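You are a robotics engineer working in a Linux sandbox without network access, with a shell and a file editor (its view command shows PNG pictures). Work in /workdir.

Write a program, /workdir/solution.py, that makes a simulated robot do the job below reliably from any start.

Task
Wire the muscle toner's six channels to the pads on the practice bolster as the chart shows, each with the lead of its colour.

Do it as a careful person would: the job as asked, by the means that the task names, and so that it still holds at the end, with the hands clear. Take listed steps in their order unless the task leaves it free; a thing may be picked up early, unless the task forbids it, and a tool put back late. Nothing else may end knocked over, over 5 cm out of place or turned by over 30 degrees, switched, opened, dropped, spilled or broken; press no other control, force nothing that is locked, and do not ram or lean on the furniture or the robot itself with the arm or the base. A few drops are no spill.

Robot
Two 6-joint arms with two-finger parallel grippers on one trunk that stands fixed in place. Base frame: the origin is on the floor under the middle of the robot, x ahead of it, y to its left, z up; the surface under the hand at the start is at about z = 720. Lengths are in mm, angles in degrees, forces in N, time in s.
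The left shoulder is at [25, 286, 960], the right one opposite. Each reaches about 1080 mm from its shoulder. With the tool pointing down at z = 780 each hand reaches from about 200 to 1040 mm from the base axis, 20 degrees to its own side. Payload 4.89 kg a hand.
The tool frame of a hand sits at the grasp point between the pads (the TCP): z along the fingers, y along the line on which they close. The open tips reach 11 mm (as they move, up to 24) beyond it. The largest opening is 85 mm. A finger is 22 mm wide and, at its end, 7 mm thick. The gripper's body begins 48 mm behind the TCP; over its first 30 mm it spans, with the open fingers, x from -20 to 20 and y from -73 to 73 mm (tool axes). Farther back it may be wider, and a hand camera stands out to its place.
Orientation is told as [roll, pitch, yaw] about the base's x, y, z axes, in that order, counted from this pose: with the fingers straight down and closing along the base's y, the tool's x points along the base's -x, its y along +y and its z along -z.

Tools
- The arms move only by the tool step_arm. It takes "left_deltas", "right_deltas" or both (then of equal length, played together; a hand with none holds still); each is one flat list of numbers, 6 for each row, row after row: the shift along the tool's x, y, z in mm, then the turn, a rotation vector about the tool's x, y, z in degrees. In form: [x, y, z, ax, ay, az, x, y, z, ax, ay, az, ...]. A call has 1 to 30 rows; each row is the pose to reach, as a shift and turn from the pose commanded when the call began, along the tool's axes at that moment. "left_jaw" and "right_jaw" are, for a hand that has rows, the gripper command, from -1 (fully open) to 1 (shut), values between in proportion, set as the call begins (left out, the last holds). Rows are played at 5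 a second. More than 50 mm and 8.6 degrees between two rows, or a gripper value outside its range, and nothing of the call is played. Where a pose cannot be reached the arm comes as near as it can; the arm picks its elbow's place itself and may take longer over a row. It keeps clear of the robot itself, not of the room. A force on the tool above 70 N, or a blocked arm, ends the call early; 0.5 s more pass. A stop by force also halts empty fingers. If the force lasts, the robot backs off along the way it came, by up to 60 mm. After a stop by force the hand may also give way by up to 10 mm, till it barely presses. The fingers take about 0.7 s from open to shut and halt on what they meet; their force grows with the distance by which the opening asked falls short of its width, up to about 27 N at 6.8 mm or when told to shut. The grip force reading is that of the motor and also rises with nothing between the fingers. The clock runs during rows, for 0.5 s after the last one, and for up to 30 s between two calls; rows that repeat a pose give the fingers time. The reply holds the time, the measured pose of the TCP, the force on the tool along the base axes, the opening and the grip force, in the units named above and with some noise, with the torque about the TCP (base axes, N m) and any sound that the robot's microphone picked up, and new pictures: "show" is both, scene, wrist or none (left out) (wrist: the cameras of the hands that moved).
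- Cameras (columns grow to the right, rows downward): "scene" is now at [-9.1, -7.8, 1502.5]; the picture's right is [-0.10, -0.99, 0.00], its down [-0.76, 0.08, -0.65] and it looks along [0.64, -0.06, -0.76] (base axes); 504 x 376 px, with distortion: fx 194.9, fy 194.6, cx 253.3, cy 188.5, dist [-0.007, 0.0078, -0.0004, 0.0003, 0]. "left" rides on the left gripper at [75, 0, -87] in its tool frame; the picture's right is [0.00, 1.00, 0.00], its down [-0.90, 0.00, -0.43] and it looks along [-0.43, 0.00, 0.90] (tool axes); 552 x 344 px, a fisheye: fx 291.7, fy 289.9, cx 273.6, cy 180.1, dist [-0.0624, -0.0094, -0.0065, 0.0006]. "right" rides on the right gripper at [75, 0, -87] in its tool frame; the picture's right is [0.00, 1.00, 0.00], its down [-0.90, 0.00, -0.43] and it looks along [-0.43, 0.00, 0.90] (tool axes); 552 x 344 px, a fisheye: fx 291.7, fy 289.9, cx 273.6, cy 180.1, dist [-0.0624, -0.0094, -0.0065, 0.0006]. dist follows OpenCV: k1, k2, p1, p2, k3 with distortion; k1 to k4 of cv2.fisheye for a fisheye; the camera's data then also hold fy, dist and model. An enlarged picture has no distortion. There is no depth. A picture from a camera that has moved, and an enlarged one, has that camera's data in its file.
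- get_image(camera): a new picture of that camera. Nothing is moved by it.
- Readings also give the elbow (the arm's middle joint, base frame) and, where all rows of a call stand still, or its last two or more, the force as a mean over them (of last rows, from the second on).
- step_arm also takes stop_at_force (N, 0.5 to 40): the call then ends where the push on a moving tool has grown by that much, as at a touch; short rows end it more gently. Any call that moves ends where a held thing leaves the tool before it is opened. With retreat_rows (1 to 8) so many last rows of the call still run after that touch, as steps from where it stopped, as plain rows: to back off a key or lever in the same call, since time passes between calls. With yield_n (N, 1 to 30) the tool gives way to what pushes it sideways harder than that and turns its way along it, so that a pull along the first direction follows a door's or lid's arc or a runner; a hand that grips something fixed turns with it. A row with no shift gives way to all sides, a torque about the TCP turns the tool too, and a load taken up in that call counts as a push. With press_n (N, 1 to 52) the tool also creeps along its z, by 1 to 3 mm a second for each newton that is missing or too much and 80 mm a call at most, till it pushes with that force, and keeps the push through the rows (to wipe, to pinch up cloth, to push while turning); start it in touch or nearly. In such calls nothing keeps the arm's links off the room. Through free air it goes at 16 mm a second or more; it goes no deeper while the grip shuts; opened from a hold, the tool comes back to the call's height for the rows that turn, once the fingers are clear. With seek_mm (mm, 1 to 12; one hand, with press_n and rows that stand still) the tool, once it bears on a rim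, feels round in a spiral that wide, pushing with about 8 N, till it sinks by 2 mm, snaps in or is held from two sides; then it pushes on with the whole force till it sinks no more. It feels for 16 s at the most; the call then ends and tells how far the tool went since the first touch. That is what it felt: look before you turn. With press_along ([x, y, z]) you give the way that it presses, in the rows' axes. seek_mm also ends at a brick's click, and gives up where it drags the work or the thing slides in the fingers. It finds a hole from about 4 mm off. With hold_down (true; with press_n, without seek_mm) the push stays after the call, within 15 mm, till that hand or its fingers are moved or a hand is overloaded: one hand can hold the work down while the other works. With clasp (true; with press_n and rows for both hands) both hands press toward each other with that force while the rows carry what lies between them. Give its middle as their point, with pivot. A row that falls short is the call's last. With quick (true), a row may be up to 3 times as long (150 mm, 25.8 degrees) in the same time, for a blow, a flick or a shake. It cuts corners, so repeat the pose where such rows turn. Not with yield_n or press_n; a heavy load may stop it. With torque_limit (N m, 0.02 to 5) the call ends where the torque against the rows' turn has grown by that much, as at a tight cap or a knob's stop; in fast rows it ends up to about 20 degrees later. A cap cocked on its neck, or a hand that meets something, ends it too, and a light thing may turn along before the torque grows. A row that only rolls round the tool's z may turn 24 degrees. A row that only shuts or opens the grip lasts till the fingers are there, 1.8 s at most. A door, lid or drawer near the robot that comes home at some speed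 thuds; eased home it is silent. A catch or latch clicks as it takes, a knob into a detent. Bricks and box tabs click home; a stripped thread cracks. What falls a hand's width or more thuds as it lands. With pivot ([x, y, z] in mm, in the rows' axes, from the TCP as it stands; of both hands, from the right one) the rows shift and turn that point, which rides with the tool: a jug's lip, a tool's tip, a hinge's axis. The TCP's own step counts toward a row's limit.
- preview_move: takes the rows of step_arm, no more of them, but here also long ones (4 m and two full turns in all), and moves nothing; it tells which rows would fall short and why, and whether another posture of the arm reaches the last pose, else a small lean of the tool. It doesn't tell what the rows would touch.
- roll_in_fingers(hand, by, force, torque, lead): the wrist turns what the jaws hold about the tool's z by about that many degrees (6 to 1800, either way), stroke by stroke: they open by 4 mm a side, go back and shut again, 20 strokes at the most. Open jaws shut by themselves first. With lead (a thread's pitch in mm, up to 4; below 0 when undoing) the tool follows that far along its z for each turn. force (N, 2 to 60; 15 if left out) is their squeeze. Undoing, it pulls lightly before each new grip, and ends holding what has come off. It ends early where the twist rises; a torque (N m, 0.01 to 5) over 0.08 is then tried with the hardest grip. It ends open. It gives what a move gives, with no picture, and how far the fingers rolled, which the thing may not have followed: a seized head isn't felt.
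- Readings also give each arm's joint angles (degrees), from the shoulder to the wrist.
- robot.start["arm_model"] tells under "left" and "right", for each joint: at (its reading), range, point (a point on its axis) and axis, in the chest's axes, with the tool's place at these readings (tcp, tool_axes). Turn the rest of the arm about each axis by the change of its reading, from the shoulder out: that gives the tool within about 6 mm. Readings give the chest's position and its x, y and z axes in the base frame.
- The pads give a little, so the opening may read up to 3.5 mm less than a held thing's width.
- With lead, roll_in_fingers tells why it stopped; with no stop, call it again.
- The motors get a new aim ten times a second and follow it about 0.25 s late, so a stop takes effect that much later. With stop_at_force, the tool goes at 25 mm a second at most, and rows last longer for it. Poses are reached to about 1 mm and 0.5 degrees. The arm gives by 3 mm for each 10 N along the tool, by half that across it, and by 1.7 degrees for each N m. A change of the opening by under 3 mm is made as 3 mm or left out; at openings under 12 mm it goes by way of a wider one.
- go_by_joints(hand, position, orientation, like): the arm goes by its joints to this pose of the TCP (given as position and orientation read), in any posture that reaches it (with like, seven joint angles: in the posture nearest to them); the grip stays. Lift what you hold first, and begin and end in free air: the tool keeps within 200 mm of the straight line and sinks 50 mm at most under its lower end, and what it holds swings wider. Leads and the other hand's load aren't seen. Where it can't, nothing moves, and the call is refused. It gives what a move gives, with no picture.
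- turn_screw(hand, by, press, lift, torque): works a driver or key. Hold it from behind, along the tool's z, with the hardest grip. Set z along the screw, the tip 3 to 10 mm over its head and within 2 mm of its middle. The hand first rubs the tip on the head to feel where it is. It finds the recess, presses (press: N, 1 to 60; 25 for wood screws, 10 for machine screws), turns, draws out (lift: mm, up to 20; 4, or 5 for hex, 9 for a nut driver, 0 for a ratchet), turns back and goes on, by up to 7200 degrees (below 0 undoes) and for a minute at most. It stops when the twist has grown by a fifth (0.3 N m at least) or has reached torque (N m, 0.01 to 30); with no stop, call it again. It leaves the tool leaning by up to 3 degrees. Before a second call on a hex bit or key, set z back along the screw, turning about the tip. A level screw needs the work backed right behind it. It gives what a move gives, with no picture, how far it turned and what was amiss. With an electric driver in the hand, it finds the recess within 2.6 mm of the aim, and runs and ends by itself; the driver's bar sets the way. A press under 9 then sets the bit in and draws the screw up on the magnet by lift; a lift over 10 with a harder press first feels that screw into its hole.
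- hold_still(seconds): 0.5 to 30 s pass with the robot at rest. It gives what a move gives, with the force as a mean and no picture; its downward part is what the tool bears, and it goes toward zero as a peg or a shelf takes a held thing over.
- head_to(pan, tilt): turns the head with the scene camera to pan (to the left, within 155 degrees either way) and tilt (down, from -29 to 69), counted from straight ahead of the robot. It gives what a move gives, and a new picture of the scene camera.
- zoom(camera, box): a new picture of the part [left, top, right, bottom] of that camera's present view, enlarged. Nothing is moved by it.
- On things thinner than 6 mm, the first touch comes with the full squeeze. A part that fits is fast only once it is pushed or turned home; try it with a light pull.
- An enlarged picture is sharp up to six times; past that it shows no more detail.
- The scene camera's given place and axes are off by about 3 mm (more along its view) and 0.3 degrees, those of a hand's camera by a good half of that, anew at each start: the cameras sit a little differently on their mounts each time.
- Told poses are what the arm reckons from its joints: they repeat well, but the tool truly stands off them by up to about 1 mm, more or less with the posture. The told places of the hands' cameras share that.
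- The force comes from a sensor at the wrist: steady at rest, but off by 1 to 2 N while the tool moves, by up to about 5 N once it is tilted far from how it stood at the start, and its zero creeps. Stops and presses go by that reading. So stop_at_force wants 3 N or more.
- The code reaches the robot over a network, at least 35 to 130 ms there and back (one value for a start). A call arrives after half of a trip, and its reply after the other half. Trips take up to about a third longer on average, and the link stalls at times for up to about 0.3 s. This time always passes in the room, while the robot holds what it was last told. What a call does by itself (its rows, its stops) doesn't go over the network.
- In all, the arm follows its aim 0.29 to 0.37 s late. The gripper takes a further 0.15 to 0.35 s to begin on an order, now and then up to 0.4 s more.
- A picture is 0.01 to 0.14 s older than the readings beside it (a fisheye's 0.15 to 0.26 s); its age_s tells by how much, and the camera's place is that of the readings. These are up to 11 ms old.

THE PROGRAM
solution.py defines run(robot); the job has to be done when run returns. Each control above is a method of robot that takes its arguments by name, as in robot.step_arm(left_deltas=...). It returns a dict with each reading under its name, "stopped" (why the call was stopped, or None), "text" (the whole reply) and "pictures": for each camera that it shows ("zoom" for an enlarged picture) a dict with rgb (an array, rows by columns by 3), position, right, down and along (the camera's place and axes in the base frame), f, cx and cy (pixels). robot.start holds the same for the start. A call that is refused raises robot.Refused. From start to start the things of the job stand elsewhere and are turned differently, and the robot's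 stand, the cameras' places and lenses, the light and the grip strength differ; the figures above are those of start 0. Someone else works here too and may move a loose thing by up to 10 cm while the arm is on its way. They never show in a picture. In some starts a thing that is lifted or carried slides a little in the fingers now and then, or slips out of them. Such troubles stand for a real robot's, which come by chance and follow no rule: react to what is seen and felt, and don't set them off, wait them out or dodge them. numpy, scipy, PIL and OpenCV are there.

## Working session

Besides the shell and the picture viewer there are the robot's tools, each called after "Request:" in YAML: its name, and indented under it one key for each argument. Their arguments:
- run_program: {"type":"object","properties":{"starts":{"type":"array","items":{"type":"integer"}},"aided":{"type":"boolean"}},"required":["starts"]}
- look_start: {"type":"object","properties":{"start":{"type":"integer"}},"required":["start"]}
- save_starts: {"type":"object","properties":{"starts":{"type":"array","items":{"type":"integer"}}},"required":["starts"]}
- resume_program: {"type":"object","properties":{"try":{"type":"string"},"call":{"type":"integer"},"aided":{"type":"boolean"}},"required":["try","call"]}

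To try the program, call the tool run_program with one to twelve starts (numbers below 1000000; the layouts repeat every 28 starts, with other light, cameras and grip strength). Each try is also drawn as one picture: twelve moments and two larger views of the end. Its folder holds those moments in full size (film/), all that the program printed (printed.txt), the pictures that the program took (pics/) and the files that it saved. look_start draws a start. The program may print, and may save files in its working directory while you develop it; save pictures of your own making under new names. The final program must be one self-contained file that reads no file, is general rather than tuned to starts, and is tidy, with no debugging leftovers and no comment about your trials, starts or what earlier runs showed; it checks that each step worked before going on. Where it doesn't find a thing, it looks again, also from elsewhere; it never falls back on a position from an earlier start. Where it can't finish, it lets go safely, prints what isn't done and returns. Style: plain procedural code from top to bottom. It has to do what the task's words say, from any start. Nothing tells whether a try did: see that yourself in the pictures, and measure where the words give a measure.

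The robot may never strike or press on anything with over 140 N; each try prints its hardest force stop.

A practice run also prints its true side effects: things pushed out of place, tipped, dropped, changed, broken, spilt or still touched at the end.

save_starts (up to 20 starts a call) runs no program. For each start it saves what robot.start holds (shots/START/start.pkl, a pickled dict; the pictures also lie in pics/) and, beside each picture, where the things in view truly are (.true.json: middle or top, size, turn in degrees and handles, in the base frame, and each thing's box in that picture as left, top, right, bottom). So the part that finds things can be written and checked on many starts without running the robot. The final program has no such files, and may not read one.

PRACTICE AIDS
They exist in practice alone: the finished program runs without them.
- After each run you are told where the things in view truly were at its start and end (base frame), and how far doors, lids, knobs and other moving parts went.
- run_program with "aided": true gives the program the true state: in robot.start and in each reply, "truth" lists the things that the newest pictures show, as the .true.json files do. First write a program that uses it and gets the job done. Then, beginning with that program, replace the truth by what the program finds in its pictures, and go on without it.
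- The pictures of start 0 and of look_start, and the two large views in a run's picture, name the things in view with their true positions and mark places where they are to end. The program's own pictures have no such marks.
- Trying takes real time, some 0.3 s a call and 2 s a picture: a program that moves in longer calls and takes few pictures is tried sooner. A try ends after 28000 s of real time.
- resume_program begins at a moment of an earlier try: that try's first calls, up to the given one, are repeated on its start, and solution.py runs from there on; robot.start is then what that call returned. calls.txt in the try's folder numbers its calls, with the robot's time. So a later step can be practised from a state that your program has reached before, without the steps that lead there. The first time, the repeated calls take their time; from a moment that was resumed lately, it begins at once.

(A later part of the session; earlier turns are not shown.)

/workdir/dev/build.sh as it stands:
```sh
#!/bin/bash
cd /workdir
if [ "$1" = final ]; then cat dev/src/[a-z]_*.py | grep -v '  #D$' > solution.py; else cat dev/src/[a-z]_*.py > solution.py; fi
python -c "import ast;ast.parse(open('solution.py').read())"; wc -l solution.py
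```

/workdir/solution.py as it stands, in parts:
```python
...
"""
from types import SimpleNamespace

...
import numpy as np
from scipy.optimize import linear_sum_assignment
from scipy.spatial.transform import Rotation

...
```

Request:
run_program:
  starts: [87,68,70,69,46,58]

```text
start 87: the program ran to its end; ended at 1722 s after 780 calls; force stops 1, the hardest at 70 N; side effects: none; picture: runs/052_start87/film.png
truly, at the start (base frame, mm): red toner lead middle [802.0, -453.0, 723.0]; red toner plug middle [642.0, -334.0, 726.0], turned 52.0 degrees; red toner plug middle [678.0, -383.0, 726.0], turned 58.0 degrees; blue toner lead middle [755.0, -476.0, 724.0]; blue toner plug middle [565.0, -411.0, 726.0], turned 69.0 degrees; blue toner plug middle [618.0, -441.0, 727.0], turned 65.0 degrees; yellow toner lead middle [866.0, -331.0, 724.0]; yellow toner plug middle [683.0, -255.0, 726.0], turned 72.0 degrees; yellow toner plug middle [734.0, -293.0, 726.0], turned 72.0 degrees; green toner lead middle [634.0, -417.0, 722.0]; green toner plug middle [486.0, -282.0, 726.0], turned 51.0 degrees; green toner plug middle [517.0, -336.0, 726.0], turned 51.0 degrees; purple toner lead middle [702.0, -275.0, 723.0]; purple toner plug middle [551.0, -147.0, 726.0], turned 53.0 degrees; purple toner plug middle [586.0, -200.0, 726.0], turned 53.0 degrees; orange toner lead middle [727.0, -384.0, 724.0]
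truly, at the end (base frame, mm): red toner lead middle [796.0, 242.0, 738.0]; red toner plug middle [717.0, 34.0, 776.0], turned -137.0 degrees; blue toner lead middle [829.0, 232.0, 734.0]; blue toner plug middle [785.0, 96.0, 776.0], turned -135.0 degrees; yellow toner lead middle [763.0, 176.0, 752.0]; yellow toner plug middle [650.0, -29.0, 776.0], turned -135.0 degrees; green toner lead middle [762.0, 181.0, 734.0]; green toner plug middle [919.0, 229.0, 756.0], turned -138.0 degrees; green toner plug middle [750.0, 65.0, 776.0], turned -137.0 degrees; purple toner lead middle [710.0, 124.0, 760.0]; purple toner plug middle [888.0, 199.0, 756.0], turned -138.0 degrees; purple toner plug middle [616.0, -60.0, 776.0], turned -137.0 degrees; orange toner lead middle [706.0, 119.0, 769.0]; orange toner plug middle [856.0, 170.0, 756.0], turned -137.0 degrees; orange toner plug middle [684.0, 2.0, 776.0], turned -137.0 degrees
Setback: the left hand was held up on its way.
All six channels are wired as the chart shows.

start 68: the program ran to its end; ended at 1364 s after 661 calls; force stops 0; side effects: none; picture: runs/052_start68/film.png
truly, at the start (base frame, mm): red toner lead middle [779.0, -328.0, 722.0]; red toner plug middle [640.0, -184.0, 726.0], turned 46.0 degrees; red toner plug middle [668.0, -240.0, 726.0], turned 51.0 degrees; blue toner lead middle [673.0, -284.0, 723.0]; blue toner plug middle [528.0, -148.0, 726.0], turned 48.0 degrees; blue toner plug middle [557.0, -200.0, 726.0], turned 46.0 degrees; yellow toner lead middle [902.0, -233.0, 722.0]; yellow toner plug middle [721.0, -143.0, 726.0], turned 66.0 degrees; yellow toner plug middle [768.0, -186.0, 726.0], turned 66.0 degrees; green toner lead middle [607.0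, -230.0, 726.0]; green toner plug middle [510.0, -70.0, 726.0], turned 65.0 degrees; green toner plug middle [556.0, -115.0, 726.0], turned 66.0 degrees; purple toner lead middle [791.0, -242.0, 722.0]; purple toner plug middle [644.0, -104.0, 726.0], turned 49.0 degrees; purple toner plug middle [676.0, -159.0, 726.0], turned 49.0 degrees; orange toner lead middle [734.0, -316.0, 726.0]
truly, at the end (base frame, mm): red toner lead middle [824.0, 348.0, 742.0]; red toner plug middle [749.0, 134.0, 776.0], turned -135.0 degrees; blue toner lead middle [825.0, 349.0, 738.0]; blue toner plug middle [1006.0, 399.0, 756.0], turned -137.0 degrees; blue toner plug middle [814.0, 198.0, 776.0], turned -134.0 degrees; yellow toner lead middle [744.0, 297.0, 739.0]; yellow toner plug middle [974.0, 370.0, 756.0], turned -137.0 degrees; yellow toner plug middle [683.0, 69.0, 776.0], turned -135.0 degrees; green toner lead middle [818.0, 308.0, 734.0]; green toner plug middle [942.0, 341.0, 756.0], turned -138.0 degrees; green toner plug middle [781.0, 166.0, 776.0], turned -135.0 degrees; purple toner lead middle [701.0, 245.0, 740.0]; purple toner plug middle [911.0, 312.0, 756.0], turned -137.0 degrees; purple toner plug middle [650.0, 37.0, 776.0], turned -136.0 degrees; orange toner lead middle [717.0, 231.0, 734.0]; orange toner plug middle [879.0, 283.0, 756.0], turned -138.0 degrees
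All six channels are wired as the chart shows.

start 70: the program ran to its end; ended at 1361 s after 603 calls; force stops 1, the hardest at 70 N; side effects: none; picture: runs/052_start70/film.png
truly, at the start (base frame, mm): red toner lead middle [726.0, -269.0, 722.0]; red toner plug middle [598.0, -114.0, 726.0], turned 42.0 degrees; red toner plug middle [623.0, -172.0, 726.0], turned 42.0 degrees; blue toner lead middle [703.0, -356.0, 722.0]; blue toner plug middle [562.0, -215.0, 726.0], turned 48.0 degrees; blue toner plug middle [590.0, -268.0, 726.0], turned 49.0 degrees; yellow toner lead middle [815.0, -200.0, 722.0]; yellow toner plug middle [659.0, -73.0, 726.0], turned 54.0 degrees; yellow toner plug middle [695.0, -125.0, 726.0], turned 54.0 degrees; green toner lead middle [574.0, -248.0, 724.0]; green toner plug middle [494.0, -80.0, 726.0], turned 64.0 degrees; green toner plug middle [538.0, -126.0, 726.0], turned 63.0 degrees; purple toner lead middle [767.0, -241.0, 722.0]; purple toner plug middle [631.0, -92.0, 726.0], turned 45.0 degrees; purple toner plug middle [659.0, -149.0, 726.0], turned 45.0 degrees; orange toner lead middle [735.0, -316.0, 725.0]
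truly, at the end (base frame, mm): red toner lead middle [829.0, 339.0, 745.0]; red toner plug middle [747.0, 142.0, 776.0], turned -134.0 degrees; blue toner lead middle [832.0, 347.0, 735.0]; blue toner plug middle [812.0, 207.0, 776.0], turned -135.0 degrees; yellow toner lead middle [732.0, 299.0, 737.0]; yellow toner plug middle [682.0, 78.0, 776.0], turned -135.0 degrees; green toner lead middle [817.0, 313.0, 737.0]; green toner plug middle [779.0, 175.0, 776.0], turned -135.0 degrees; purple toner lead middle [697.0, 245.0, 743.0]; purple toner plug middle [649.0, 45.0, 776.0], turned -135.0 degrees; orange toner lead middle [683.0, 295.0, 723.0]; orange toner plug middle [885.0, 282.0, 756.0], turned 44.0 degrees; orange toner plug middle [714.0, 110.0, 776.0], turned 45.0 degrees
All six channels are wired as the chart shows.

start 69: the program ran to its end; ended at 1420 s after 645 calls; force stops 1, the hardest at 70 N; side effects: none; picture: runs/052_start69/film.png
truly, at the start (base frame, mm): red toner lead middle [725.0, -346.0, 722.0]; red toner plug middle [586.0, -200.0, 726.0], turned 46.0 degrees; red toner plug middle [615.0, -257.0, 726.0], turned 46.0 degrees; blue toner lead middle [645.0, -384.0, 723.0]; blue toner plug middle [519.0, -232.0, 726.0], turned 41.0 degrees; blue toner plug middle [538.0, -284.0, 726.0], turned 43.0 degrees; yellow toner lead middle [828.0, -309.0, 722.0]; yellow toner plug middle [676.0, -177.0, 726.0], turned 52.0 degrees; yellow toner plug middle [710.0, -231.0, 726.0], turned 52.0 degrees; green toner lead middle [565.0, -355.0, 722.0]; green toner plug middle [460.0, -184.0, 726.0], turned 34.0 degrees; green toner plug middle [476.0, -245.0, 726.0], turned 34.0 degrees; purple toner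 lead middle [747.0, -304.0, 722.0]; purple toner plug middle [612.0, -155.0, 726.0], turned 45.0 degrees; purple toner plug middle [639.0, -212.0, 726.0], turned 45.0 degrees; orange toner lead middle [679.0, -374.0, 723.0]
truly, at the end (base frame, mm): red toner lead middle [783.0, 310.0, 735.0]; red toner plug middle [1021.0, 372.0, 756.0], turned -138.0 degrees; red toner plug middle [683.0, 134.0, 776.0], turned -138.0 degrees; blue toner lead middle [796.0, 307.0, 747.0]; blue toner plug middle [990.0, 343.0, 756.0], turned -138.0 degrees; blue toner plug middle [753.0, 194.0, 776.0], turned -138.0 degrees; yellow toner lead middle [702.0, 279.0, 737.0]; yellow toner plug middle [958.0, 314.0, 756.0], turned -138.0 degrees; yellow toner plug middle [615.0, 72.0, 776.0], turned -138.0 degrees; green toner lead middle [735.0, 251.0, 736.0]; green toner plug middle [926.0, 286.0, 756.0], turned -138.0 degrees; green toner plug middle [718.0, 163.0, 776.0], turned -138.0 degrees; purple toner lead middle [645.0, 242.0, 736.0]; purple toner plug middle [894.0, 257.0, 756.0], turned -138.0 degrees; purple toner plug middle [581.0, 41.0, 776.0], turned -139.0 degrees; orange toner lead middle [688.0, 169.0, 764.0]
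All six channels are wired as the chart shows.

start 46: the program ran to its end; ended at 1365 s after 631 calls; force stops 0; side effects: none; picture: runs/052_start46/film.png
truly, at the start (base frame, mm): red toner lead middle [717.0, -263.0, 722.0]; red toner plug middle [581.0, -114.0, 726.0], turned 45.0 degrees; red toner plug middle [609.0, -172.0, 726.0], turned 45.0 degrees; blue toner lead middle [655.0, -323.0, 723.0]; blue toner plug middle [519.0, -172.0, 726.0], turned 47.0 degrees; blue toner plug middle [550.0, -232.0, 727.0], turned 43.0 degrees; yellow toner lead middle [785.0, -199.0, 723.0]; yellow toner plug middle [645.0, -52.0, 726.0], turned 44.0 degrees; yellow toner plug middle [675.0, -112.0, 726.0], turned 49.0 degrees; green toner lead middle [624.0, -300.0, 724.0]; green toner plug middle [463.0, -180.0, 726.0], turned 53.0 degrees; green toner plug middle [498.0, -232.0, 726.0], turned 54.0 degrees; purple toner lead middle [763.0, -211.0, 725.0]; purple toner plug middle [599.0, -94.0, 726.0], turned -128.0 degrees; purple toner plug middle [635.0, -154.0, 728.0], turned -111.0 degrees; orange toner lead middle [687.0, -293.0, 722.0]
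truly, at the end (base frame, mm): red toner lead middle [790.0, 386.0, 734.0]; red toner plug middle [711.0, 178.0, 776.0], turned -135.0 degrees; blue toner lead middle [781.0, 388.0, 743.0]; blue toner plug middle [776.0, 243.0, 776.0], turned -134.0 degrees; yellow toner lead middle [712.0, 345.0, 744.0]; yellow toner plug middle [646.0, 113.0, 776.0], turned -134.0 degrees; green toner lead middle [769.0, 371.0, 746.0]; green toner plug middle [744.0, 210.0, 776.0], turned -134.0 degrees; purple toner lead middle [643.0, 310.0, 732.0]; purple toner plug middle [614.0, 80.0, 776.0], turned 44.0 degrees; orange toner lead middle [690.0, 284.0, 733.0]; orange toner plug middle [679.0, 145.0, 776.0], turned -135.0 degrees
All six channels are wired as the chart shows.

start 58: the program ran to its end; ended at 1427 s after 653 calls; force stops 0; side effects: none; picture: runs/052_start58/film.png
truly, at the start (base frame, mm): red toner lead middle [737.0, -153.0, 723.0]; red toner plug middle [596.0, -12.0, 726.0], turned 45.0 degrees; red toner plug middle [624.0, -66.0, 726.0], turned 46.0 degrees; blue toner lead middle [713.0, -257.0, 725.0]; blue toner plug middle [568.0, -135.0, 726.0], turned -137.0 degrees; blue toner plug middle [586.0, -176.0, 726.0], turned -124.0 degrees; yellow toner lead middle [825.0, -161.0, 722.0]; yellow toner plug middle [676.0, -26.0, 726.0], turned 51.0 degrees; yellow toner plug middle [708.0, -80.0, 726.0], turned 50.0 degrees; green toner lead middle [617.0, -258.0, 722.0]; green toner plug middle [485.0, -105.0, 726.0], turned 51.0 degrees; green toner plug middle [518.0, -160.0, 726.0], turned 51.0 degrees; purple toner lead middle [791.0, -196.0, 723.0]; purple toner plug middle [653.0, -54.0, 726.0], turned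 53.0 degrees; purple toner plug middle [676.0, -106.0, 726.0], turned 46.0 degrees; orange toner lead middle [724.0, -253.0, 723.0]
truly, at the end (base frame, mm): red toner lead middle [823.0, 405.0, 744.0]; red toner plug middle [757.0, 197.0, 776.0], turned -136.0 degrees; blue toner lead middle [779.0, 448.0, 728.0]; blue toner plug middle [823.0, 261.0, 776.0], turned 44.0 degrees; yellow toner lead middle [734.0, 366.0, 740.0]; yellow toner plug middle [690.0, 133.0, 776.0], turned -136.0 degrees; green toner lead middle [797.0, 358.0, 736.0]; green toner plug middle [789.0, 229.0, 776.0], turned -136.0 degrees; purple toner lead middle [701.0, 299.0, 747.0]; purple toner plug middle [657.0, 102.0, 776.0], turned -137.0 degrees; orange toner lead middle [682.0, 366.0, 722.0]; orange toner plug middle [724.0, 165.0, 776.0], turned -136.0 degrees; orange toner plug middle [861.0, 345.0, 756.0], turned -136.0 degrees
All six channels are wired as the chart shows.
```

```bash
cd /workdir && ls runs | tail -8 && python dev/stats.py 052; grep -n -B4 TROUBLE runs/052_*/log.txt | cut -c1-280; python dev/tv.py 3 1.6 052_start87:-1 052_start68:-1 052_start70:-1 052_start69:-1 052_start46:-1 052_start58:-1; cat dev/tv.py
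```

```text
051_start43
051_start59
052_start46
052_start58
052_start68
052_start69
052_start70
052_start87
052_start46 | t   1mm -0.3° s0.32 | b   0mm  0.1° s0.56 | c   0mm -0.2° s0.35 | ret 0.43 | reb 0.49 | loc 0.37 0.61 0.63 | mat 0.27 | lk 9.2 10.0 | seat 10.0 | front 0.47 | hole 0.38 | ST12 HM12 TAP0 AG0 TL6
052_start58 | t   2mm -0.6° s0.37 | b   2mm -0.5° s0.59 | c   0mm  0.0° s0.44 | ret 0.36 | reb 0.47 | loc 0.42 0.63 0.58 | mat 0.28 | lk 9.1 10.0 | seat 10.0 | front 0.43 | hole 0.41 | ST12 HM14 TAP0 AG0 TL6
052_start68 | t   5mm -1.7° s0.45 | b   1mm -0.2° s0.61 | c   0mm  0.0° s0.52 | ret 0.35 | reb 0.46 | loc 0.51 0.64 0.64 | mat 0.28 | lk 9.2 10.0 | seat 10.0 | front 0.43 | hole 0.33 | ST12 HM15 TAP0 AG0 TL6
052_start69 | t   9mm -2.7° s0.42 | b   1mm -0.4° s0.58 | c   0mm  0.0° s0.41 | ret 0.40 | reb 0.44 | loc 0.51 0.63 0.59 | mat 0.28 | lk 9.0 10.0 | seat 7.2 | front 0.42 | hole 0.33 | ST12 HM14 TAP0 AG0 TL6
052_start70 | t   0mm  0.0° s0.40 | b   1mm  0.1° s0.56 | c   0mm  0.0° s0.42 | ret 0.37 | reb 0.45 | loc 0.43 0.61 0.62 | mat 0.26 | lk 9.2 10.0 | seat 9.8 | front 0.51 | hole 0.27 | ST12 HM13 TAP0 AG0 TL6
052_start87 | t   3mm -0.8° s0.42 | b   2mm -0.6° s0.62 | c   3mm  0.2° s0.46 | ret 0.33 | reb 0.39 | loc 0.46 0.66 0.54 | mat 0.28 | lk 9.2 10.0 | seat 4.9 | front 0.49 | hole 0.38 | ST12 HM14 TAP0 AG0 TL6
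runs/052_start87/log.txt-497-880#394   shift right [0.0, 0.0, 0.0] at [786.7, -377.1, 747.2] F [-3.4, 0.2, 10.6] w 0.0 
runs/052_start87/log.txt-498-884#395   move left [613.0, -218.0, 859.0] off [0.2, 0.3, -0.1] [0.0, -0.0, 160.0] F [-0.7, -0.6, 0.2] w 11.9 j7 -160.1 
runs/052_start87/log.txt-499-897#396   move left [610.0, -214.0, 1190.0] off [-0.8, -2.0, -37.5] [6.0, 12.0, 160.0] F [-0.2, -0.9, -0.5] w 11.9 j7 -160.6 stopped in row 10 (left hand): the force on the tool changed by as much as was asked; the commanded pose now l
runs/052_start87/log.txt-500-899#397   shift left [0.3, -0.1, -20.0] at [609.8, -216.1, 1132.2] F [-0.8, -0.3, 0.9] w 11.9 
runs/052_start87/log.txt:501:899#397 TROUBLE work_on the left hand was held up on its way
exec(open('/workdir/dev/lib.py').read())
import os; MY,SY=(280,820) if os.environ.get("FULL") else (150,560)
setup(1); ims=[]; lab=[]
cols=int(sys.argv[1]); step=float(sys.argv[2])
for a in sys.argv[3:]:
    r,*sel=a.split(':')
    fs=sorted(glob.glob(f'/workdir/runs/{r}/view_*.pkl'),key=lambda f:int(f.split('_')[-1][:-4]))
    if sel: fs=[fs[int(i)] for i in sel[0].split(',')]
    for f in fs:
        p=loadview(f); im=topview(p,None,(MY,80),(1150,SY),step)
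        for g in job.plugs:
            q=to_device(job.mat,g.place); cv2.circle(im,(int((q[1]-80+575)/step),int((MY+SY/2-q[0])/step)),int(30/step),(0,0,0),1)
        ims.append(im); lab.append(r+' '+f.split('_')[-1][:-4])
mont(ims,'/workdir/v/a.png',cols,1,lab)
```

View /workdir/v/a.png

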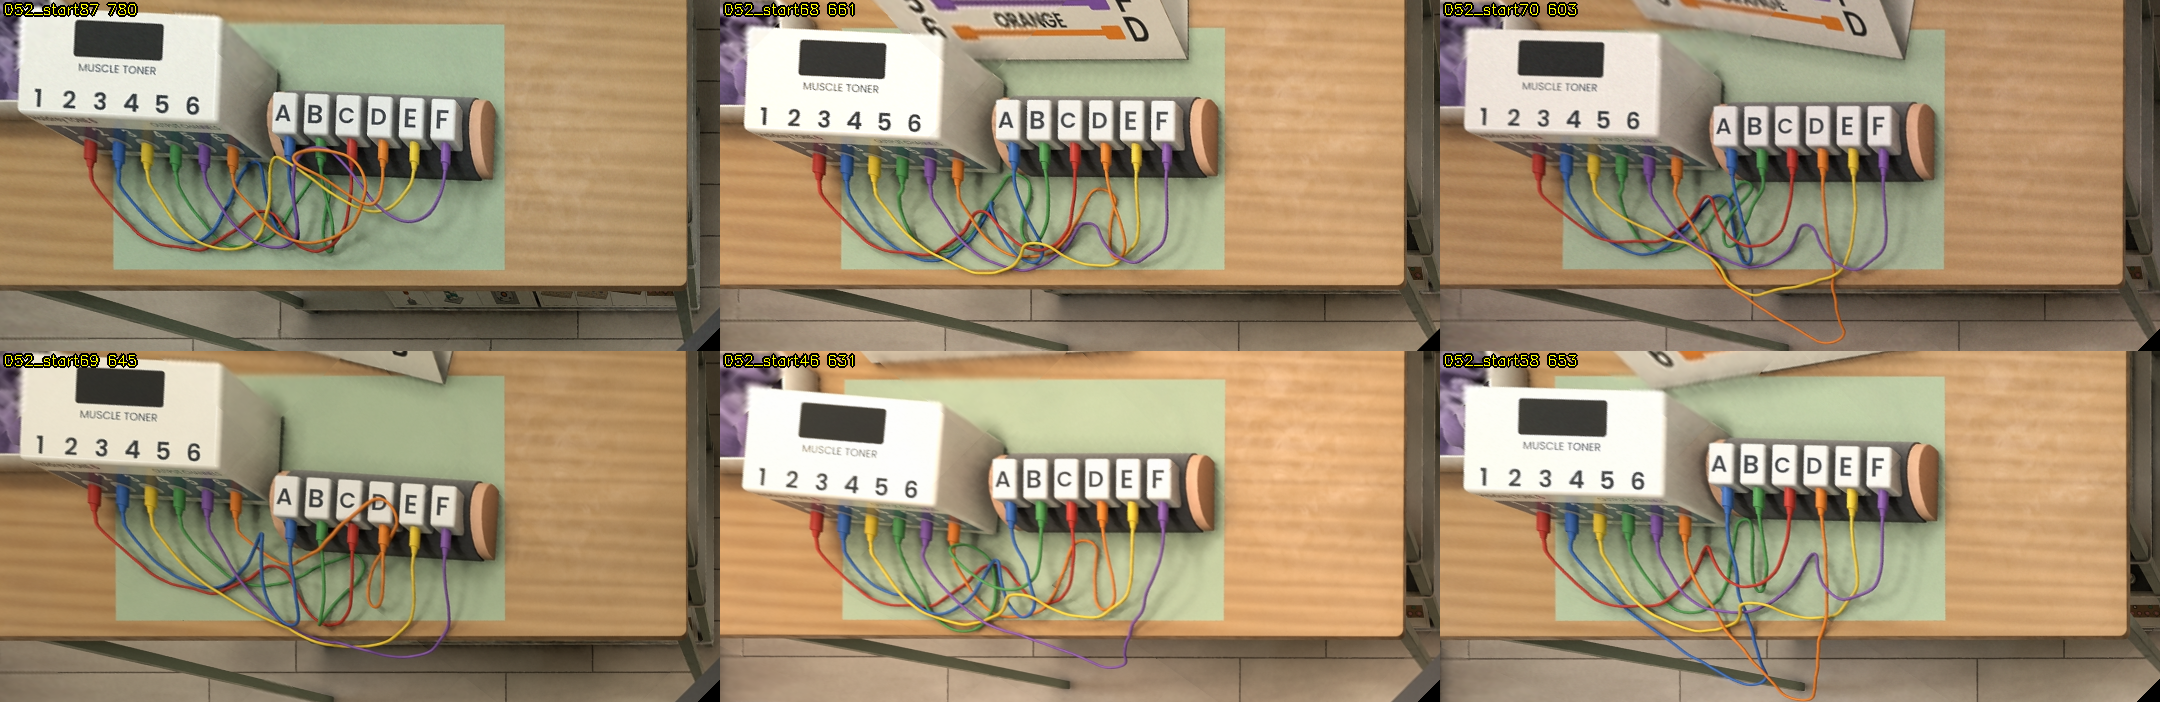

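```bash
cd /workdir && grep -n "fit chart" runs/052_start87/log.txt | cut -c1-120; grep -n -i "70 N\|too large\|overload\|above 70\|force.*limit" runs/052_*/log.txt | cut -c1-330
```

```text
10:6#12 fit chart [989.7, -133.6, -47.1] by [2.2, 1.9, 0.6] score 0.46
87:174#73 fit chart [990.0, -133.9, -47.1] by [0.3, -0.3, 0.0] score 0.46
139:257#111 fit chart [990.0, -133.6, -47.1] by [0.0, 0.3, 0.0] score 0.46
172:298#134 fit chart [990.0, -133.6, -47.1] by [0.0, 0.0, 0.0] score 0.46
247:452#195 fit chart [991.9, -131.8, -46.9] by [1.9, 1.9, 0.2] score 0.46
305:542#241 fit chart [991.9, -131.8, -46.9] by [0.0, 0.0, 0.0] score 0.46
336:596#266 fit chart [991.6, -132.1, -46.9] by [-0.3, -0.3, 0.0] score 0.46
412:756#330 fit chart [991.9, -132.1, -47.1] by [0.3, 0.0, -0.2] score 0.46
469:836#377 fit chart [991.9, -131.8, -47.1] by [0.0, 0.3, 0.0] score 0.46
516:937#416 fit chart [991.9, -131.8, -46.9] by [0.0, 0.0, 0.2] score 0.46
545:990#441 fit chart [991.9, -132.1, -47.1] by [0.0, -0.3, -0.2] score 0.46
620:1148#506 fit chart [991.9, -132.1, -47.1] by [0.0, 0.0, 0.0] score 0.46
672:1226#550 fit chart [991.9, -131.8, -47.1] by [0.0, 0.3, 0.0] score 0.46
754:1392#623 fit chart [991.9, -132.1, -47.1] by [0.0, -0.3, 0.0] score 0.46
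805:1477#668 fit chart [991.9, -131.8, -46.9] by [0.0, 0.3, 0.2] score 0.46
870:1618#727 fit chart [991.9, -132.1, -47.1] by [0.0, -0.3, -0.2] score 0.46
928:1721#780 fit chart [991.9, -131.8, -46.9] by [0.0, 0.3, 0.2] score 0.46
runs/052_start69/log.txt:744:1386#623   shift right [0.0, 0.0, 0.0] at [607.9, -14.1, 808.3] F [-0.7, -5.1, 6.8] w 9.9 stopped in row 3 (right hand): the force on the tool passed its limit at 70 N (the readings are from after the
runs/052_start70/log.txt:377:687#299   shift right [0.0, 0.0, 0.0] at [676.5, -8.1, 808.2] F [-2.6, -2.2, 5.1] w 9.9 stopped in row 5 (right hand): the force on the tool passed its limit at 70 N (the readings are from after the
runs/052_start87/log.txt:444:806#351   shift right [0.0, 0.0, 0.0] at [637.6, -112.5, 808.9] F [1.7, -2.6, 6.3] w 10.0 stopped in row 5 (right hand): the force on the tool passed its limit at 70 N (the readings are from after the
```

```bash
cd /workdir && grep -h -B3 -A2 "limit at 70" runs/04[89]_*/log.txt runs/05[12]_*/log.txt | cut -c1-150
```

```text
255#108   move right [629.0, 115.0, 826.0] off [0.7, -0.3, 0.7] [0.0, 60.0, -101.0] F [-1.5, 1.7, 0.7] w 10.0 j7 139.7 
257#109   shift right [-0.0, -0.0, -28.0] at [630.3, 114.3, 809.7] F [-1.7, 1.4, 1.0] w 10.0 stopped in row 6 (right hand): the force on the tool chan
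257#109 touch [1.1, -0.6, -0.8]
259#110   shift right [0.0, 0.0, 0.0] at [630.6, 111.5, 808.8] F [-2.6, -2.8, 5.4] w 10.0 stopped in row 6 (right hand): the force on the tool passed 
261#111   shift right [0.0, 0.0, 0.0] at [630.4, 109.9, 807.1] F [-4.3, -5.4, 49.7] w 10.0 
264#112   move left [679.0, 280.0, 795.0] off [0.1, -0.1, -0.3] [0.0, -0.0, -47.0] F [0.2, 0.3, -0.4] w 12.4 j7 -46.2 
--
909#399   move right [629.0, 114.0, 826.0] off [0.1, 0.0, -0.3] [-0.0, 60.0, -101.0] F [-2.3, 2.1, 0.1] w 10.0 j7 139.7 
911#400   shift right [-0.0, -0.0, -28.0] at [629.6, 113.8, 810.0] F [-1.9, 2.3, 0.7] w 10.0 stopped in row 6 (right hand): the force on the tool chan
911#400 touch [0.2, -0.6, -0.5]
912#401   shift right [0.0, 0.0, 0.0] at [630.4, 111.5, 809.1] F [-1.7, 0.7, 3.4] w 10.0 stopped in row 5 (right hand): the force on the tool passed i
915#402   shift right [0.0, 0.0, 0.0] at [630.4, 109.6, 806.8] F [-3.9, -5.8, 49.4] w 10.0 
918#403   move left [649.0, 245.0, 792.0] off [0.5, -0.6, -0.8] [0.0, 0.0, -46.0] F [0.1, 0.0, 0.6] w 12.0 j7 -42.4 
--
1180#518   move right [630.0, 115.0, 826.0] off [-0.1, 0.5, 0.4] [0.0, 60.0, -101.0] F [-1.8, 1.9, 0.1] w 10.0 j7 139.8 
1182#519   shift right [-0.0, -0.0, -28.0] at [629.8, 114.8, 809.9] F [-1.7, 1.9, 1.4] w 10.0 stopped in row 6 (right hand): the force on the tool cha
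1182#519 touch [0.1, 0.0, -0.6]
1184#520   shift right [0.0, 0.0, 0.0] at [630.2, 111.2, 808.6] F [-1.3, 1.6, 1.4] w 10.0 stopped in row 7 (right hand): the force on the tool passed 
1186#521   shift right [0.0, 0.0, 0.0] at [629.6, 110.6, 806.8] F [-3.4, -3.3, 48.8] w 10.0 
1189#522   move left [613.0, 216.0, 795.0] off [0.2, -0.2, -0.5] [-0.0, -0.0, -46.0] F [0.2, -0.3, 0.2] w 12.4 j7 -39.4 
--
1324#598   move right [633.0, -34.0, 826.0] off [-0.3, -0.1, -0.0] [-0.0, 60.0, -111.0] F [-1.1, -2.1, -1.7] w 10.0 j7 135.5 
1325#599   shift right [-0.0, -0.0, -28.0] at [633.2, -34.3, 808.7] F [-1.3, -2.1, -1.7] w 10.0 stopped in row 6 (right hand): the force on the tool c
1325#599 touch [0.2, -0.5, -1.8]
1327#600   shift right [0.0, 0.0, 0.0] at [633.5, -37.7, 808.0] F [-2.2, -6.9, 2.6] w 10.0 stopped in row 5 (right hand): the force on the tool passed
1329#601   shift right [0.0, 0.0, 0.0] at [632.7, -39.1, 805.7] F [-5.1, -8.5, 50.2] w 10.0 
1332#602   move left [586.0, 34.0, 795.0] off [-0.2, -0.1, -0.9] [0.0, -0.0, -46.0] F [0.7, 1.7, 0.5] w 12.0 j7 -21.4 
--
274#119   move right [649.0, 89.0, 826.0] off [1.0, 0.1, -0.5] [1.0, 60.0, -103.0] F [-2.3, -0.6, 0.4] w 10.0 j7 139.6 
276#120   shift right [-0.0, -0.0, -28.0] at [649.9, 88.2, 809.7] F [-3.0, -0.5, 3.0] w 10.0 stopped in row 6 (right hand): the force on the tool chan
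276#120 touch [1.0, -0.3, -0.8]
277#121   shift right [0.0, 0.0, 0.0] at [649.9, 85.8, 809.1] F [-4.0, -4.4, 5.2] w 10.0 stopped in row 5 (right hand): the force on the tool passed i
279#122   shift right [0.0, 0.0, 0.0] at [649.8, 84.2, 807.0] F [-5.5, -7.2, 49.6] w 10.0 
282#123   move left [696.0, 256.0, 794.0] off [0.7, -0.1, -1.0] [0.0, 0.0, -44.0] F [-0.6, 0.2, 0.4] w 12.0 j7 -41.4 
--
1244#568   move right [617.0, 56.0, 826.0] off [1.2, 0.4, 0.4] [0.0, 60.0, -104.0] F [-3.1, -1.0, -0.6] w 10.0 j7 137.5 
1246#569   shift right [-0.0, -0.0, -28.0] at [617.6, 55.8, 809.9] F [-2.8, -0.6, 0.1] w 10.0 stopped in row 6 (right hand): the force on the tool cha
1246#569 touch [0.8, -0.2, -0.6]
1247#570   shift right [0.0, 0.0, 0.0] at [617.5, 53.1, 809.3] F [-4.6, -3.7, 4.5] w 10.0 stopped in row 4 (right hand): the force on the tool passed 
1249#571   shift right [0.0, 0.0, 0.0] at [617.7, 51.4, 806.9] F [-7.7, -6.8, 49.3] w 10.4 
1252#572   move left [600.0, 157.0, 795.0] off [0.7, 0.0, -0.7] [0.0, 0.0, -44.0] F [0.7, -0.4, 0.4] w 12.0 j7 -31.3 
--
1452#666   move right [617.0, 56.0, 826.0] off [1.2, 0.3, 0.8] [0.0, 60.0, -104.0] F [-2.8, -1.2, -0.9] w 10.0 j7 137.6 
1453#667   shift right [-0.0, -0.0, -28.0] at [617.4, 56.8, 809.8] F [-2.7, -1.0, -0.6] w 10.0 stopped in row 6 (right hand): the force on the tool ch
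1453#667 touch [0.9, 0.6, -0.7]
1455#668   shift right [0.0, 0.0, 0.0] at [618.0, 53.7, 809.2] F [-3.8, -4.6, 3.4] w 10.0 stopped in row 4 (right hand): the force on the tool passed 
1457#669   shift right [0.0, 0.0, 0.0] at [618.1, 51.7, 806.8] F [-5.3, -7.2, 49.6] w 10.0 
1460#670   move left [568.0, 125.0, 794.0] off [0.9, -0.6, -0.6] [-0.0, -0.0, -44.0] F [0.2, -0.5, 0.5] w 12.0 j7 -27.5 
--
1384#627   shift right [-0.0, -0.0, -28.0] at [631.8, -29.1, 809.2] F [-1.7, 0.6, 0.7] w 10.0 stopped in row 6 (right hand): the force on the tool cha
1384#627 touch [-0.5, -0.8, -1.3]
1386#628   shift right [0.0, 0.0, 0.0] at [631.4, -30.4, 808.1] F [-6.0, -4.5, 13.4] w 9.6 
1387#629   shift right [0.0, 0.0, 0.0] at [631.7, -32.2, 808.6] F [-1.9, 0.2, 3.2] w 9.6 stopped in row 3 (right hand): the force on the tool passed i
1390#630   shift right [0.0, 0.0, 0.0] at [631.1, -33.6, 806.2] F [-4.8, -4.1, 50.2] w 10.0 
1392#631   move left [650.0, 105.0, 794.0] off [0.1, 0.2, -0.5] [0.0, -0.0, -45.0] F [-0.8, 1.2, 0.3] w 12.0 j7 -28.9 
--
1411#659   shift right [-0.0, -0.0, -28.0] at [639.5, -110.2, 809.2] F [-0.4, 0.1, 2.1] w 10.1 stopped in row 6 (right hand): the force on the tool ch
1411#659 touch [0.1, 1.2, -1.3]
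1413#660   shift right [0.0, 0.0, 0.0] at [638.8, -111.7, 808.1] F [-3.9, -2.9, 14.5] w 10.4 
1414#661   shift right [0.0, 0.0, 0.0] at [638.8, -114.5, 808.3] F [-0.3, -2.9, 6.4] w 9.7 stopped in row 4 (right hand): the force on the tool passed
1416#662   shift right [0.0, 0.0, 0.0] at [638.2, -116.1, 806.3] F [-4.5, -6.4, 48.1] w 10.1 
1418#663   move left [698.0, 52.0, 795.0] off [-0.2, -0.4, 0.2] [0.0, -0.0, -47.0] F [-0.6, 0.4, 0.4] w 12.0 j7 -27.5 
--
447#193   shift right [-0.0, -0.0, -28.0] at [753.6, 55.5, 809.3] F [-0.1, 0.7, 2.1] w 10.1 stopped in row 6 (right hand): the force on the tool chang
447#193 touch [-0.4, 0.0, -1.2]
449#194   shift right [0.0, 0.0, 0.0] at [753.1, 55.0, 808.3] F [0.2, -0.5, 13.5] w 10.1 
450#195   shift right [0.0, 0.0, 0.0] at [754.4, 52.9, 808.5] F [-0.2, -1.0, 3.9] w 10.1 stopped in row 4 (right hand): the force on the tool passed i
453#196   shift right [0.0, 0.0, 0.0] at [754.1, 50.9, 807.0] F [-2.9, -3.5, 49.4] w 10.1 
456#197   move left [807.0, 221.0, 795.0] off [0.9, -0.4, -1.7] [-0.0, 0.0, -46.0] F [-0.1, -0.6, 0.3] w 11.9 j7 -41.2 
--
646#297   shift right [-0.0, -0.0, -28.0] at [708.3, 94.2, 809.3] F [-1.0, 1.0, 0.3] w 9.9 stopped in row 6 (right hand): the force on the tool change
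646#297 touch [0.5, -0.7, -1.2]
648#298   shift right [0.0, 0.0, 0.0] at [708.4, 93.8, 808.1] F [-2.9, -1.4, 14.4] w 9.9 
649#299   shift right [0.0, 0.0, 0.0] at [709.7, 91.0, 808.8] F [-0.8, -1.8, 3.5] w 9.5 stopped in row 5 (right hand): the force on the tool passed it
651#300   shift right [0.0, 0.0, 0.0] at [710.1, 89.2, 806.4] F [-5.2, -6.0, 48.9] w 9.9 
654#301   move left [762.0, 259.0, 794.0] off [1.0, -0.7, -1.0] [0.0, -0.0, -45.0] F [-0.5, -0.1, -0.8] w 12.2 j7 -43.0 
--
688#310   shift right [-0.0, -0.0, -28.0] at [627.0, 42.5, 809.6] F [1.5, -2.3, -0.8] w 10.0 stopped in row 6 (right hand): the force on the tool chan
688#310 touch [0.2, 1.2, -0.9]
690#311   shift right [0.0, 0.0, 0.0] at [626.8, 41.0, 808.1] F [1.1, -5.4, 14.3] w 10.0 
691#312   shift right [0.0, 0.0, 0.0] at [626.7, 38.5, 808.5] F [2.2, -5.0, 2.9] w 9.5 stopped in row 6 (right hand): the force on the tool passed its
693#313   shift right [0.0, 0.0, 0.0] at [626.3, 36.4, 806.5] F [-2.1, -7.5, 49.1] w 10.0 
696#314   move left [679.0, 206.0, 793.0] off [1.5, 0.9, -0.0] [0.0, 0.0, -47.0] F [-0.3, -0.7, 0.1] w 12.1 j7 -39.8 
--
266#113   move right [719.0, 83.0, 826.0] off [0.1, 0.3, -0.3] [0.0, 60.0, -107.0] F [-1.3, 0.5, -0.3] w 9.9 j7 141.6 
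268#114   shift right [-0.0, -0.0, -28.0] at [719.4, 82.6, 809.2] F [-2.0, -1.2, 1.6] w 9.9 stopped in row 6 (right hand): the force on the tool chang
268#114 touch [0.2, -0.2, -1.3]
270#115   shift right [0.0, 0.0, 0.0] at [719.4, 78.8, 808.5] F [-3.4, -1.0, 3.4] w 9.9 stopped in row 7 (right hand): the force on the tool passed it
272#116   shift right [0.0, 0.0, 0.0] at [719.9, 77.2, 806.3] F [-5.9, -6.5, 48.5] w 9.9 
275#117   move left [755.0, 253.0, 794.0] off [1.0, -0.0, -1.2] [0.0, 0.0, -40.0] F [0.0, 1.0, -0.1] w 12.2 j7 -37.5 
--
928#425   move right [676.0, -14.0, 826.0] off [-0.1, 0.1, 0.4] [0.0, 60.0, -110.0] F [-1.6, -2.3, -0.6] w 9.9 j7 137.7 
930#426   shift right [-0.0, -0.0, -28.0] at [677.0, -14.2, 810.1] F [-0.9, -2.0, -0.3] w 9.9 stopped in row 6 (right hand): the force on the tool cha
930#426 touch [1.0, -0.4, -0.4]
932#427   shift right [0.0, 0.0, 0.0] at [676.8, -16.8, 809.2] F [-2.6, -6.5, 5.3] w 9.9 stopped in row 5 (right hand): the force on the tool passed i
934#428   shift right [0.0, 0.0, 0.0] at [677.0, -18.6, 807.1] F [-6.4, -7.9, 51.0] w 10.4 
937#429   move left [695.0, 120.0, 794.0] off [1.2, 0.2, -1.3] [0.0, 0.0, -46.0] F [-0.9, 1.0, 0.2] w 12.0 j7 -31.2 
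--
739#314   move right [634.0, -34.0, 826.0] off [-0.3, 0.2, -0.0] [0.0, 60.0, -110.0] F [-0.3, 3.9, -1.7] w 9.9 j7 135.1 
741#315   shift right [-0.0, -0.0, -28.0] at [633.9, -33.4, 809.6] F [-0.2, 4.5, 0.1] w 9.9 stopped in row 6 (right hand): the force on the tool chang
741#315 touch [-0.1, 0.2, -0.9]
742#316   shift right [0.0, 0.0, 0.0] at [633.5, -37.0, 808.9] F [-3.1, 0.1, 3.7] w 9.9 stopped in row 5 (right hand): the force on the tool passed it
745#317   shift right [0.0, 0.0, 0.0] at [633.3, -38.9, 806.8] F [-3.7, -2.2, 50.1] w 9.9 
748#318   move left [652.0, 101.0, 794.0] off [1.0, -0.3, -0.9] [0.0, -0.0, -46.0] F [-0.3, 0.9, -0.9] w 12.3 j7 -29.1 
--
1383#621   shift right [-0.0, -0.0, -28.0] at [607.9, -10.1, 809.4] F [0.7, -0.8, 1.9] w 9.9 stopped in row 6 (right hand): the force on the tool chan
1383#621 touch [-0.1, -0.7, -1.1]
1386#622   shift right [0.0, 0.0, 0.0] at [607.9, -11.4, 807.4] F [-3.8, -5.7, 30.6] w 9.9 
1386#623   shift right [0.0, 0.0, 0.0] at [607.9, -14.1, 808.3] F [-0.7, -5.1, 6.8] w 9.9 stopped in row 3 (right hand): the force on the tool passed 
1389#624   shift right [0.0, 0.0, 0.0] at [607.5, -14.7, 807.2] F [-4.0, -8.3, 29.0] w 9.9 
1391#625   shift right [0.0, 0.0, 0.0] at [607.5, -15.4, 806.4] F [-3.9, -8.3, 49.0] w 9.9 
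--
684#297   move right [676.0, -5.0, 826.0] off [0.2, 0.3, 0.4] [-0.0, 60.0, -111.0] F [-0.7, 0.8, -0.6] w 9.9 j7 138.3 
686#298   shift right [-0.0, -0.0, -28.0] at [676.6, -5.3, 808.9] F [-0.9, 0.3, -0.1] w 9.9 stopped in row 6 (right hand): the force on the tool chang
686#298 touch [0.1, -0.8, -1.6]
687#299   shift right [0.0, 0.0, 0.0] at [676.5, -8.1, 808.2] F [-2.6, -2.2, 5.1] w 9.9 stopped in row 5 (right hand): the force on the tool passed it
689#300   shift right [0.0, 0.0, 0.0] at [676.2, -9.6, 806.1] F [-5.2, -5.7, 51.4] w 9.9 
692#301   move left [727.0, 161.0, 794.0] off [0.9, 0.0, 0.2] [0.0, 0.0, -45.0] F [-0.5, -0.2, -0.3] w 11.9 j7 -34.2 
--
803#349   move right [639.0, -110.0, 826.0] off [-0.1, 0.5, -0.2] [0.0, 60.0, -116.0] F [3.1, 1.1, 1.9] w 10.0 j7 132.8 
804#350   shift right [-0.0, -0.0, -28.0] at [638.1, -110.2, 809.4] F [3.1, 0.1, 3.8] w 10.0 stopped in row 6 (right hand): the force on the tool chan
804#350 touch [-0.5, 0.1, -1.1]
806#351   shift right [0.0, 0.0, 0.0] at [637.6, -112.5, 808.9] F [1.7, -2.6, 6.3] w 10.0 stopped in row 5 (right hand): the force on the tool passed 
808#352   shift right [0.0, 0.0, 0.0] at [637.4, -114.5, 806.5] F [-0.5, -5.0, 48.7] w 10.0 
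811#353   move left [698.0, 54.0, 794.0] off [0.6, 0.3, -0.7] [0.0, 0.0, -47.0] F [-0.9, -0.4, 0.5] w 11.9 j7 -27.8 
```

```bash
cd /workdir && dev/build.sh final && (python -m pyflakes solution.py 2>/dev/null || echo "no pyflakes"); grep -n "note(\|#D\|pickle\|open(\|shot(\|NLEADS\|CALLS\|extra()" solution.py; awk 'length>125{print FILENAME": "FNR": "length}' solution.py | wc -l; awk 'length>130{print FNR": "length": "$0}' solution.py; python - <<'EOF'
import ast,re
s=open('/workdir/solution.py').read(); t=ast.parse(s)
names=[n.name for n in t.body if isinstance(n,(ast.FunctionDef,ast.ClassDef))]
for n in t.body:
    if isinstance(n,ast.Assign):
        for x in ast.walk(n.targets[0]):
            if isinstance(x,ast.Name): names.append(x.id)
loads={x.id for x in ast.walk(t) if isinstance(x,ast.Name) and isinstance(x.ctx,ast.Load)}
print('unused',[n for n in names if n not in loads])
import builtins
for f in t.body:
    if isinstance(f,ast.FunctionDef):
        st={x.id for x in ast.walk(f) if isinstance(x,ast.Name) and isinstance(x.ctx,ast.Store)}|{a.arg for x in ast.walk(f) if isinstance(x,ast.arguments) for a in x.args+([x.vararg] if x.vararg else [])+([x.kwarg] if x.kwarg else [])}|{x.name for x in ast.walk(f) if isinstance(x,ast.FunctionDef)}
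        ld={x.id for x in ast.walk(f) if isinstance(x,ast.Name) and isinstance(x.ctx,ast.Load)}
        un=st-ld-{'_',f.name}; und=ld-st-set(names)-set(dir(builtins))-{'np','cv2','SimpleNamespace','Rotation','linear_sum_assignment'}
        sh=(st-{f.name})&set(names)
        if un or und or sh: print(f.name,'unused',un,'undefined',und,'shadows',sh)
print(re.findall(r'\n\n\n\n+',s), repr(s[-40:]))
EOF
```

```text
1460 solution.py
no pyflakes
5
1338: 131:     """Plug in one end of a lead, the toner's first. A plug that the left hand cannot get alone is only moved to a better place."""
1413: 134:         travel({"left": (to_base(job.toner.pose, (-50, 20, 135)), tool_axes(heading, 10 * unit(heading)))}, jaws={"left": 12}, rest=2)
unused ['run']
edge_scores unused set() undefined set() shadows {'shift'}
letter_shape unused {'labels'} undefined set() shadows set()
attempt unused set() undefined {'trouble'} shadows set()
['\n\n\n\n\n'] 'ire_up):\n            break\n    report()\n'
```

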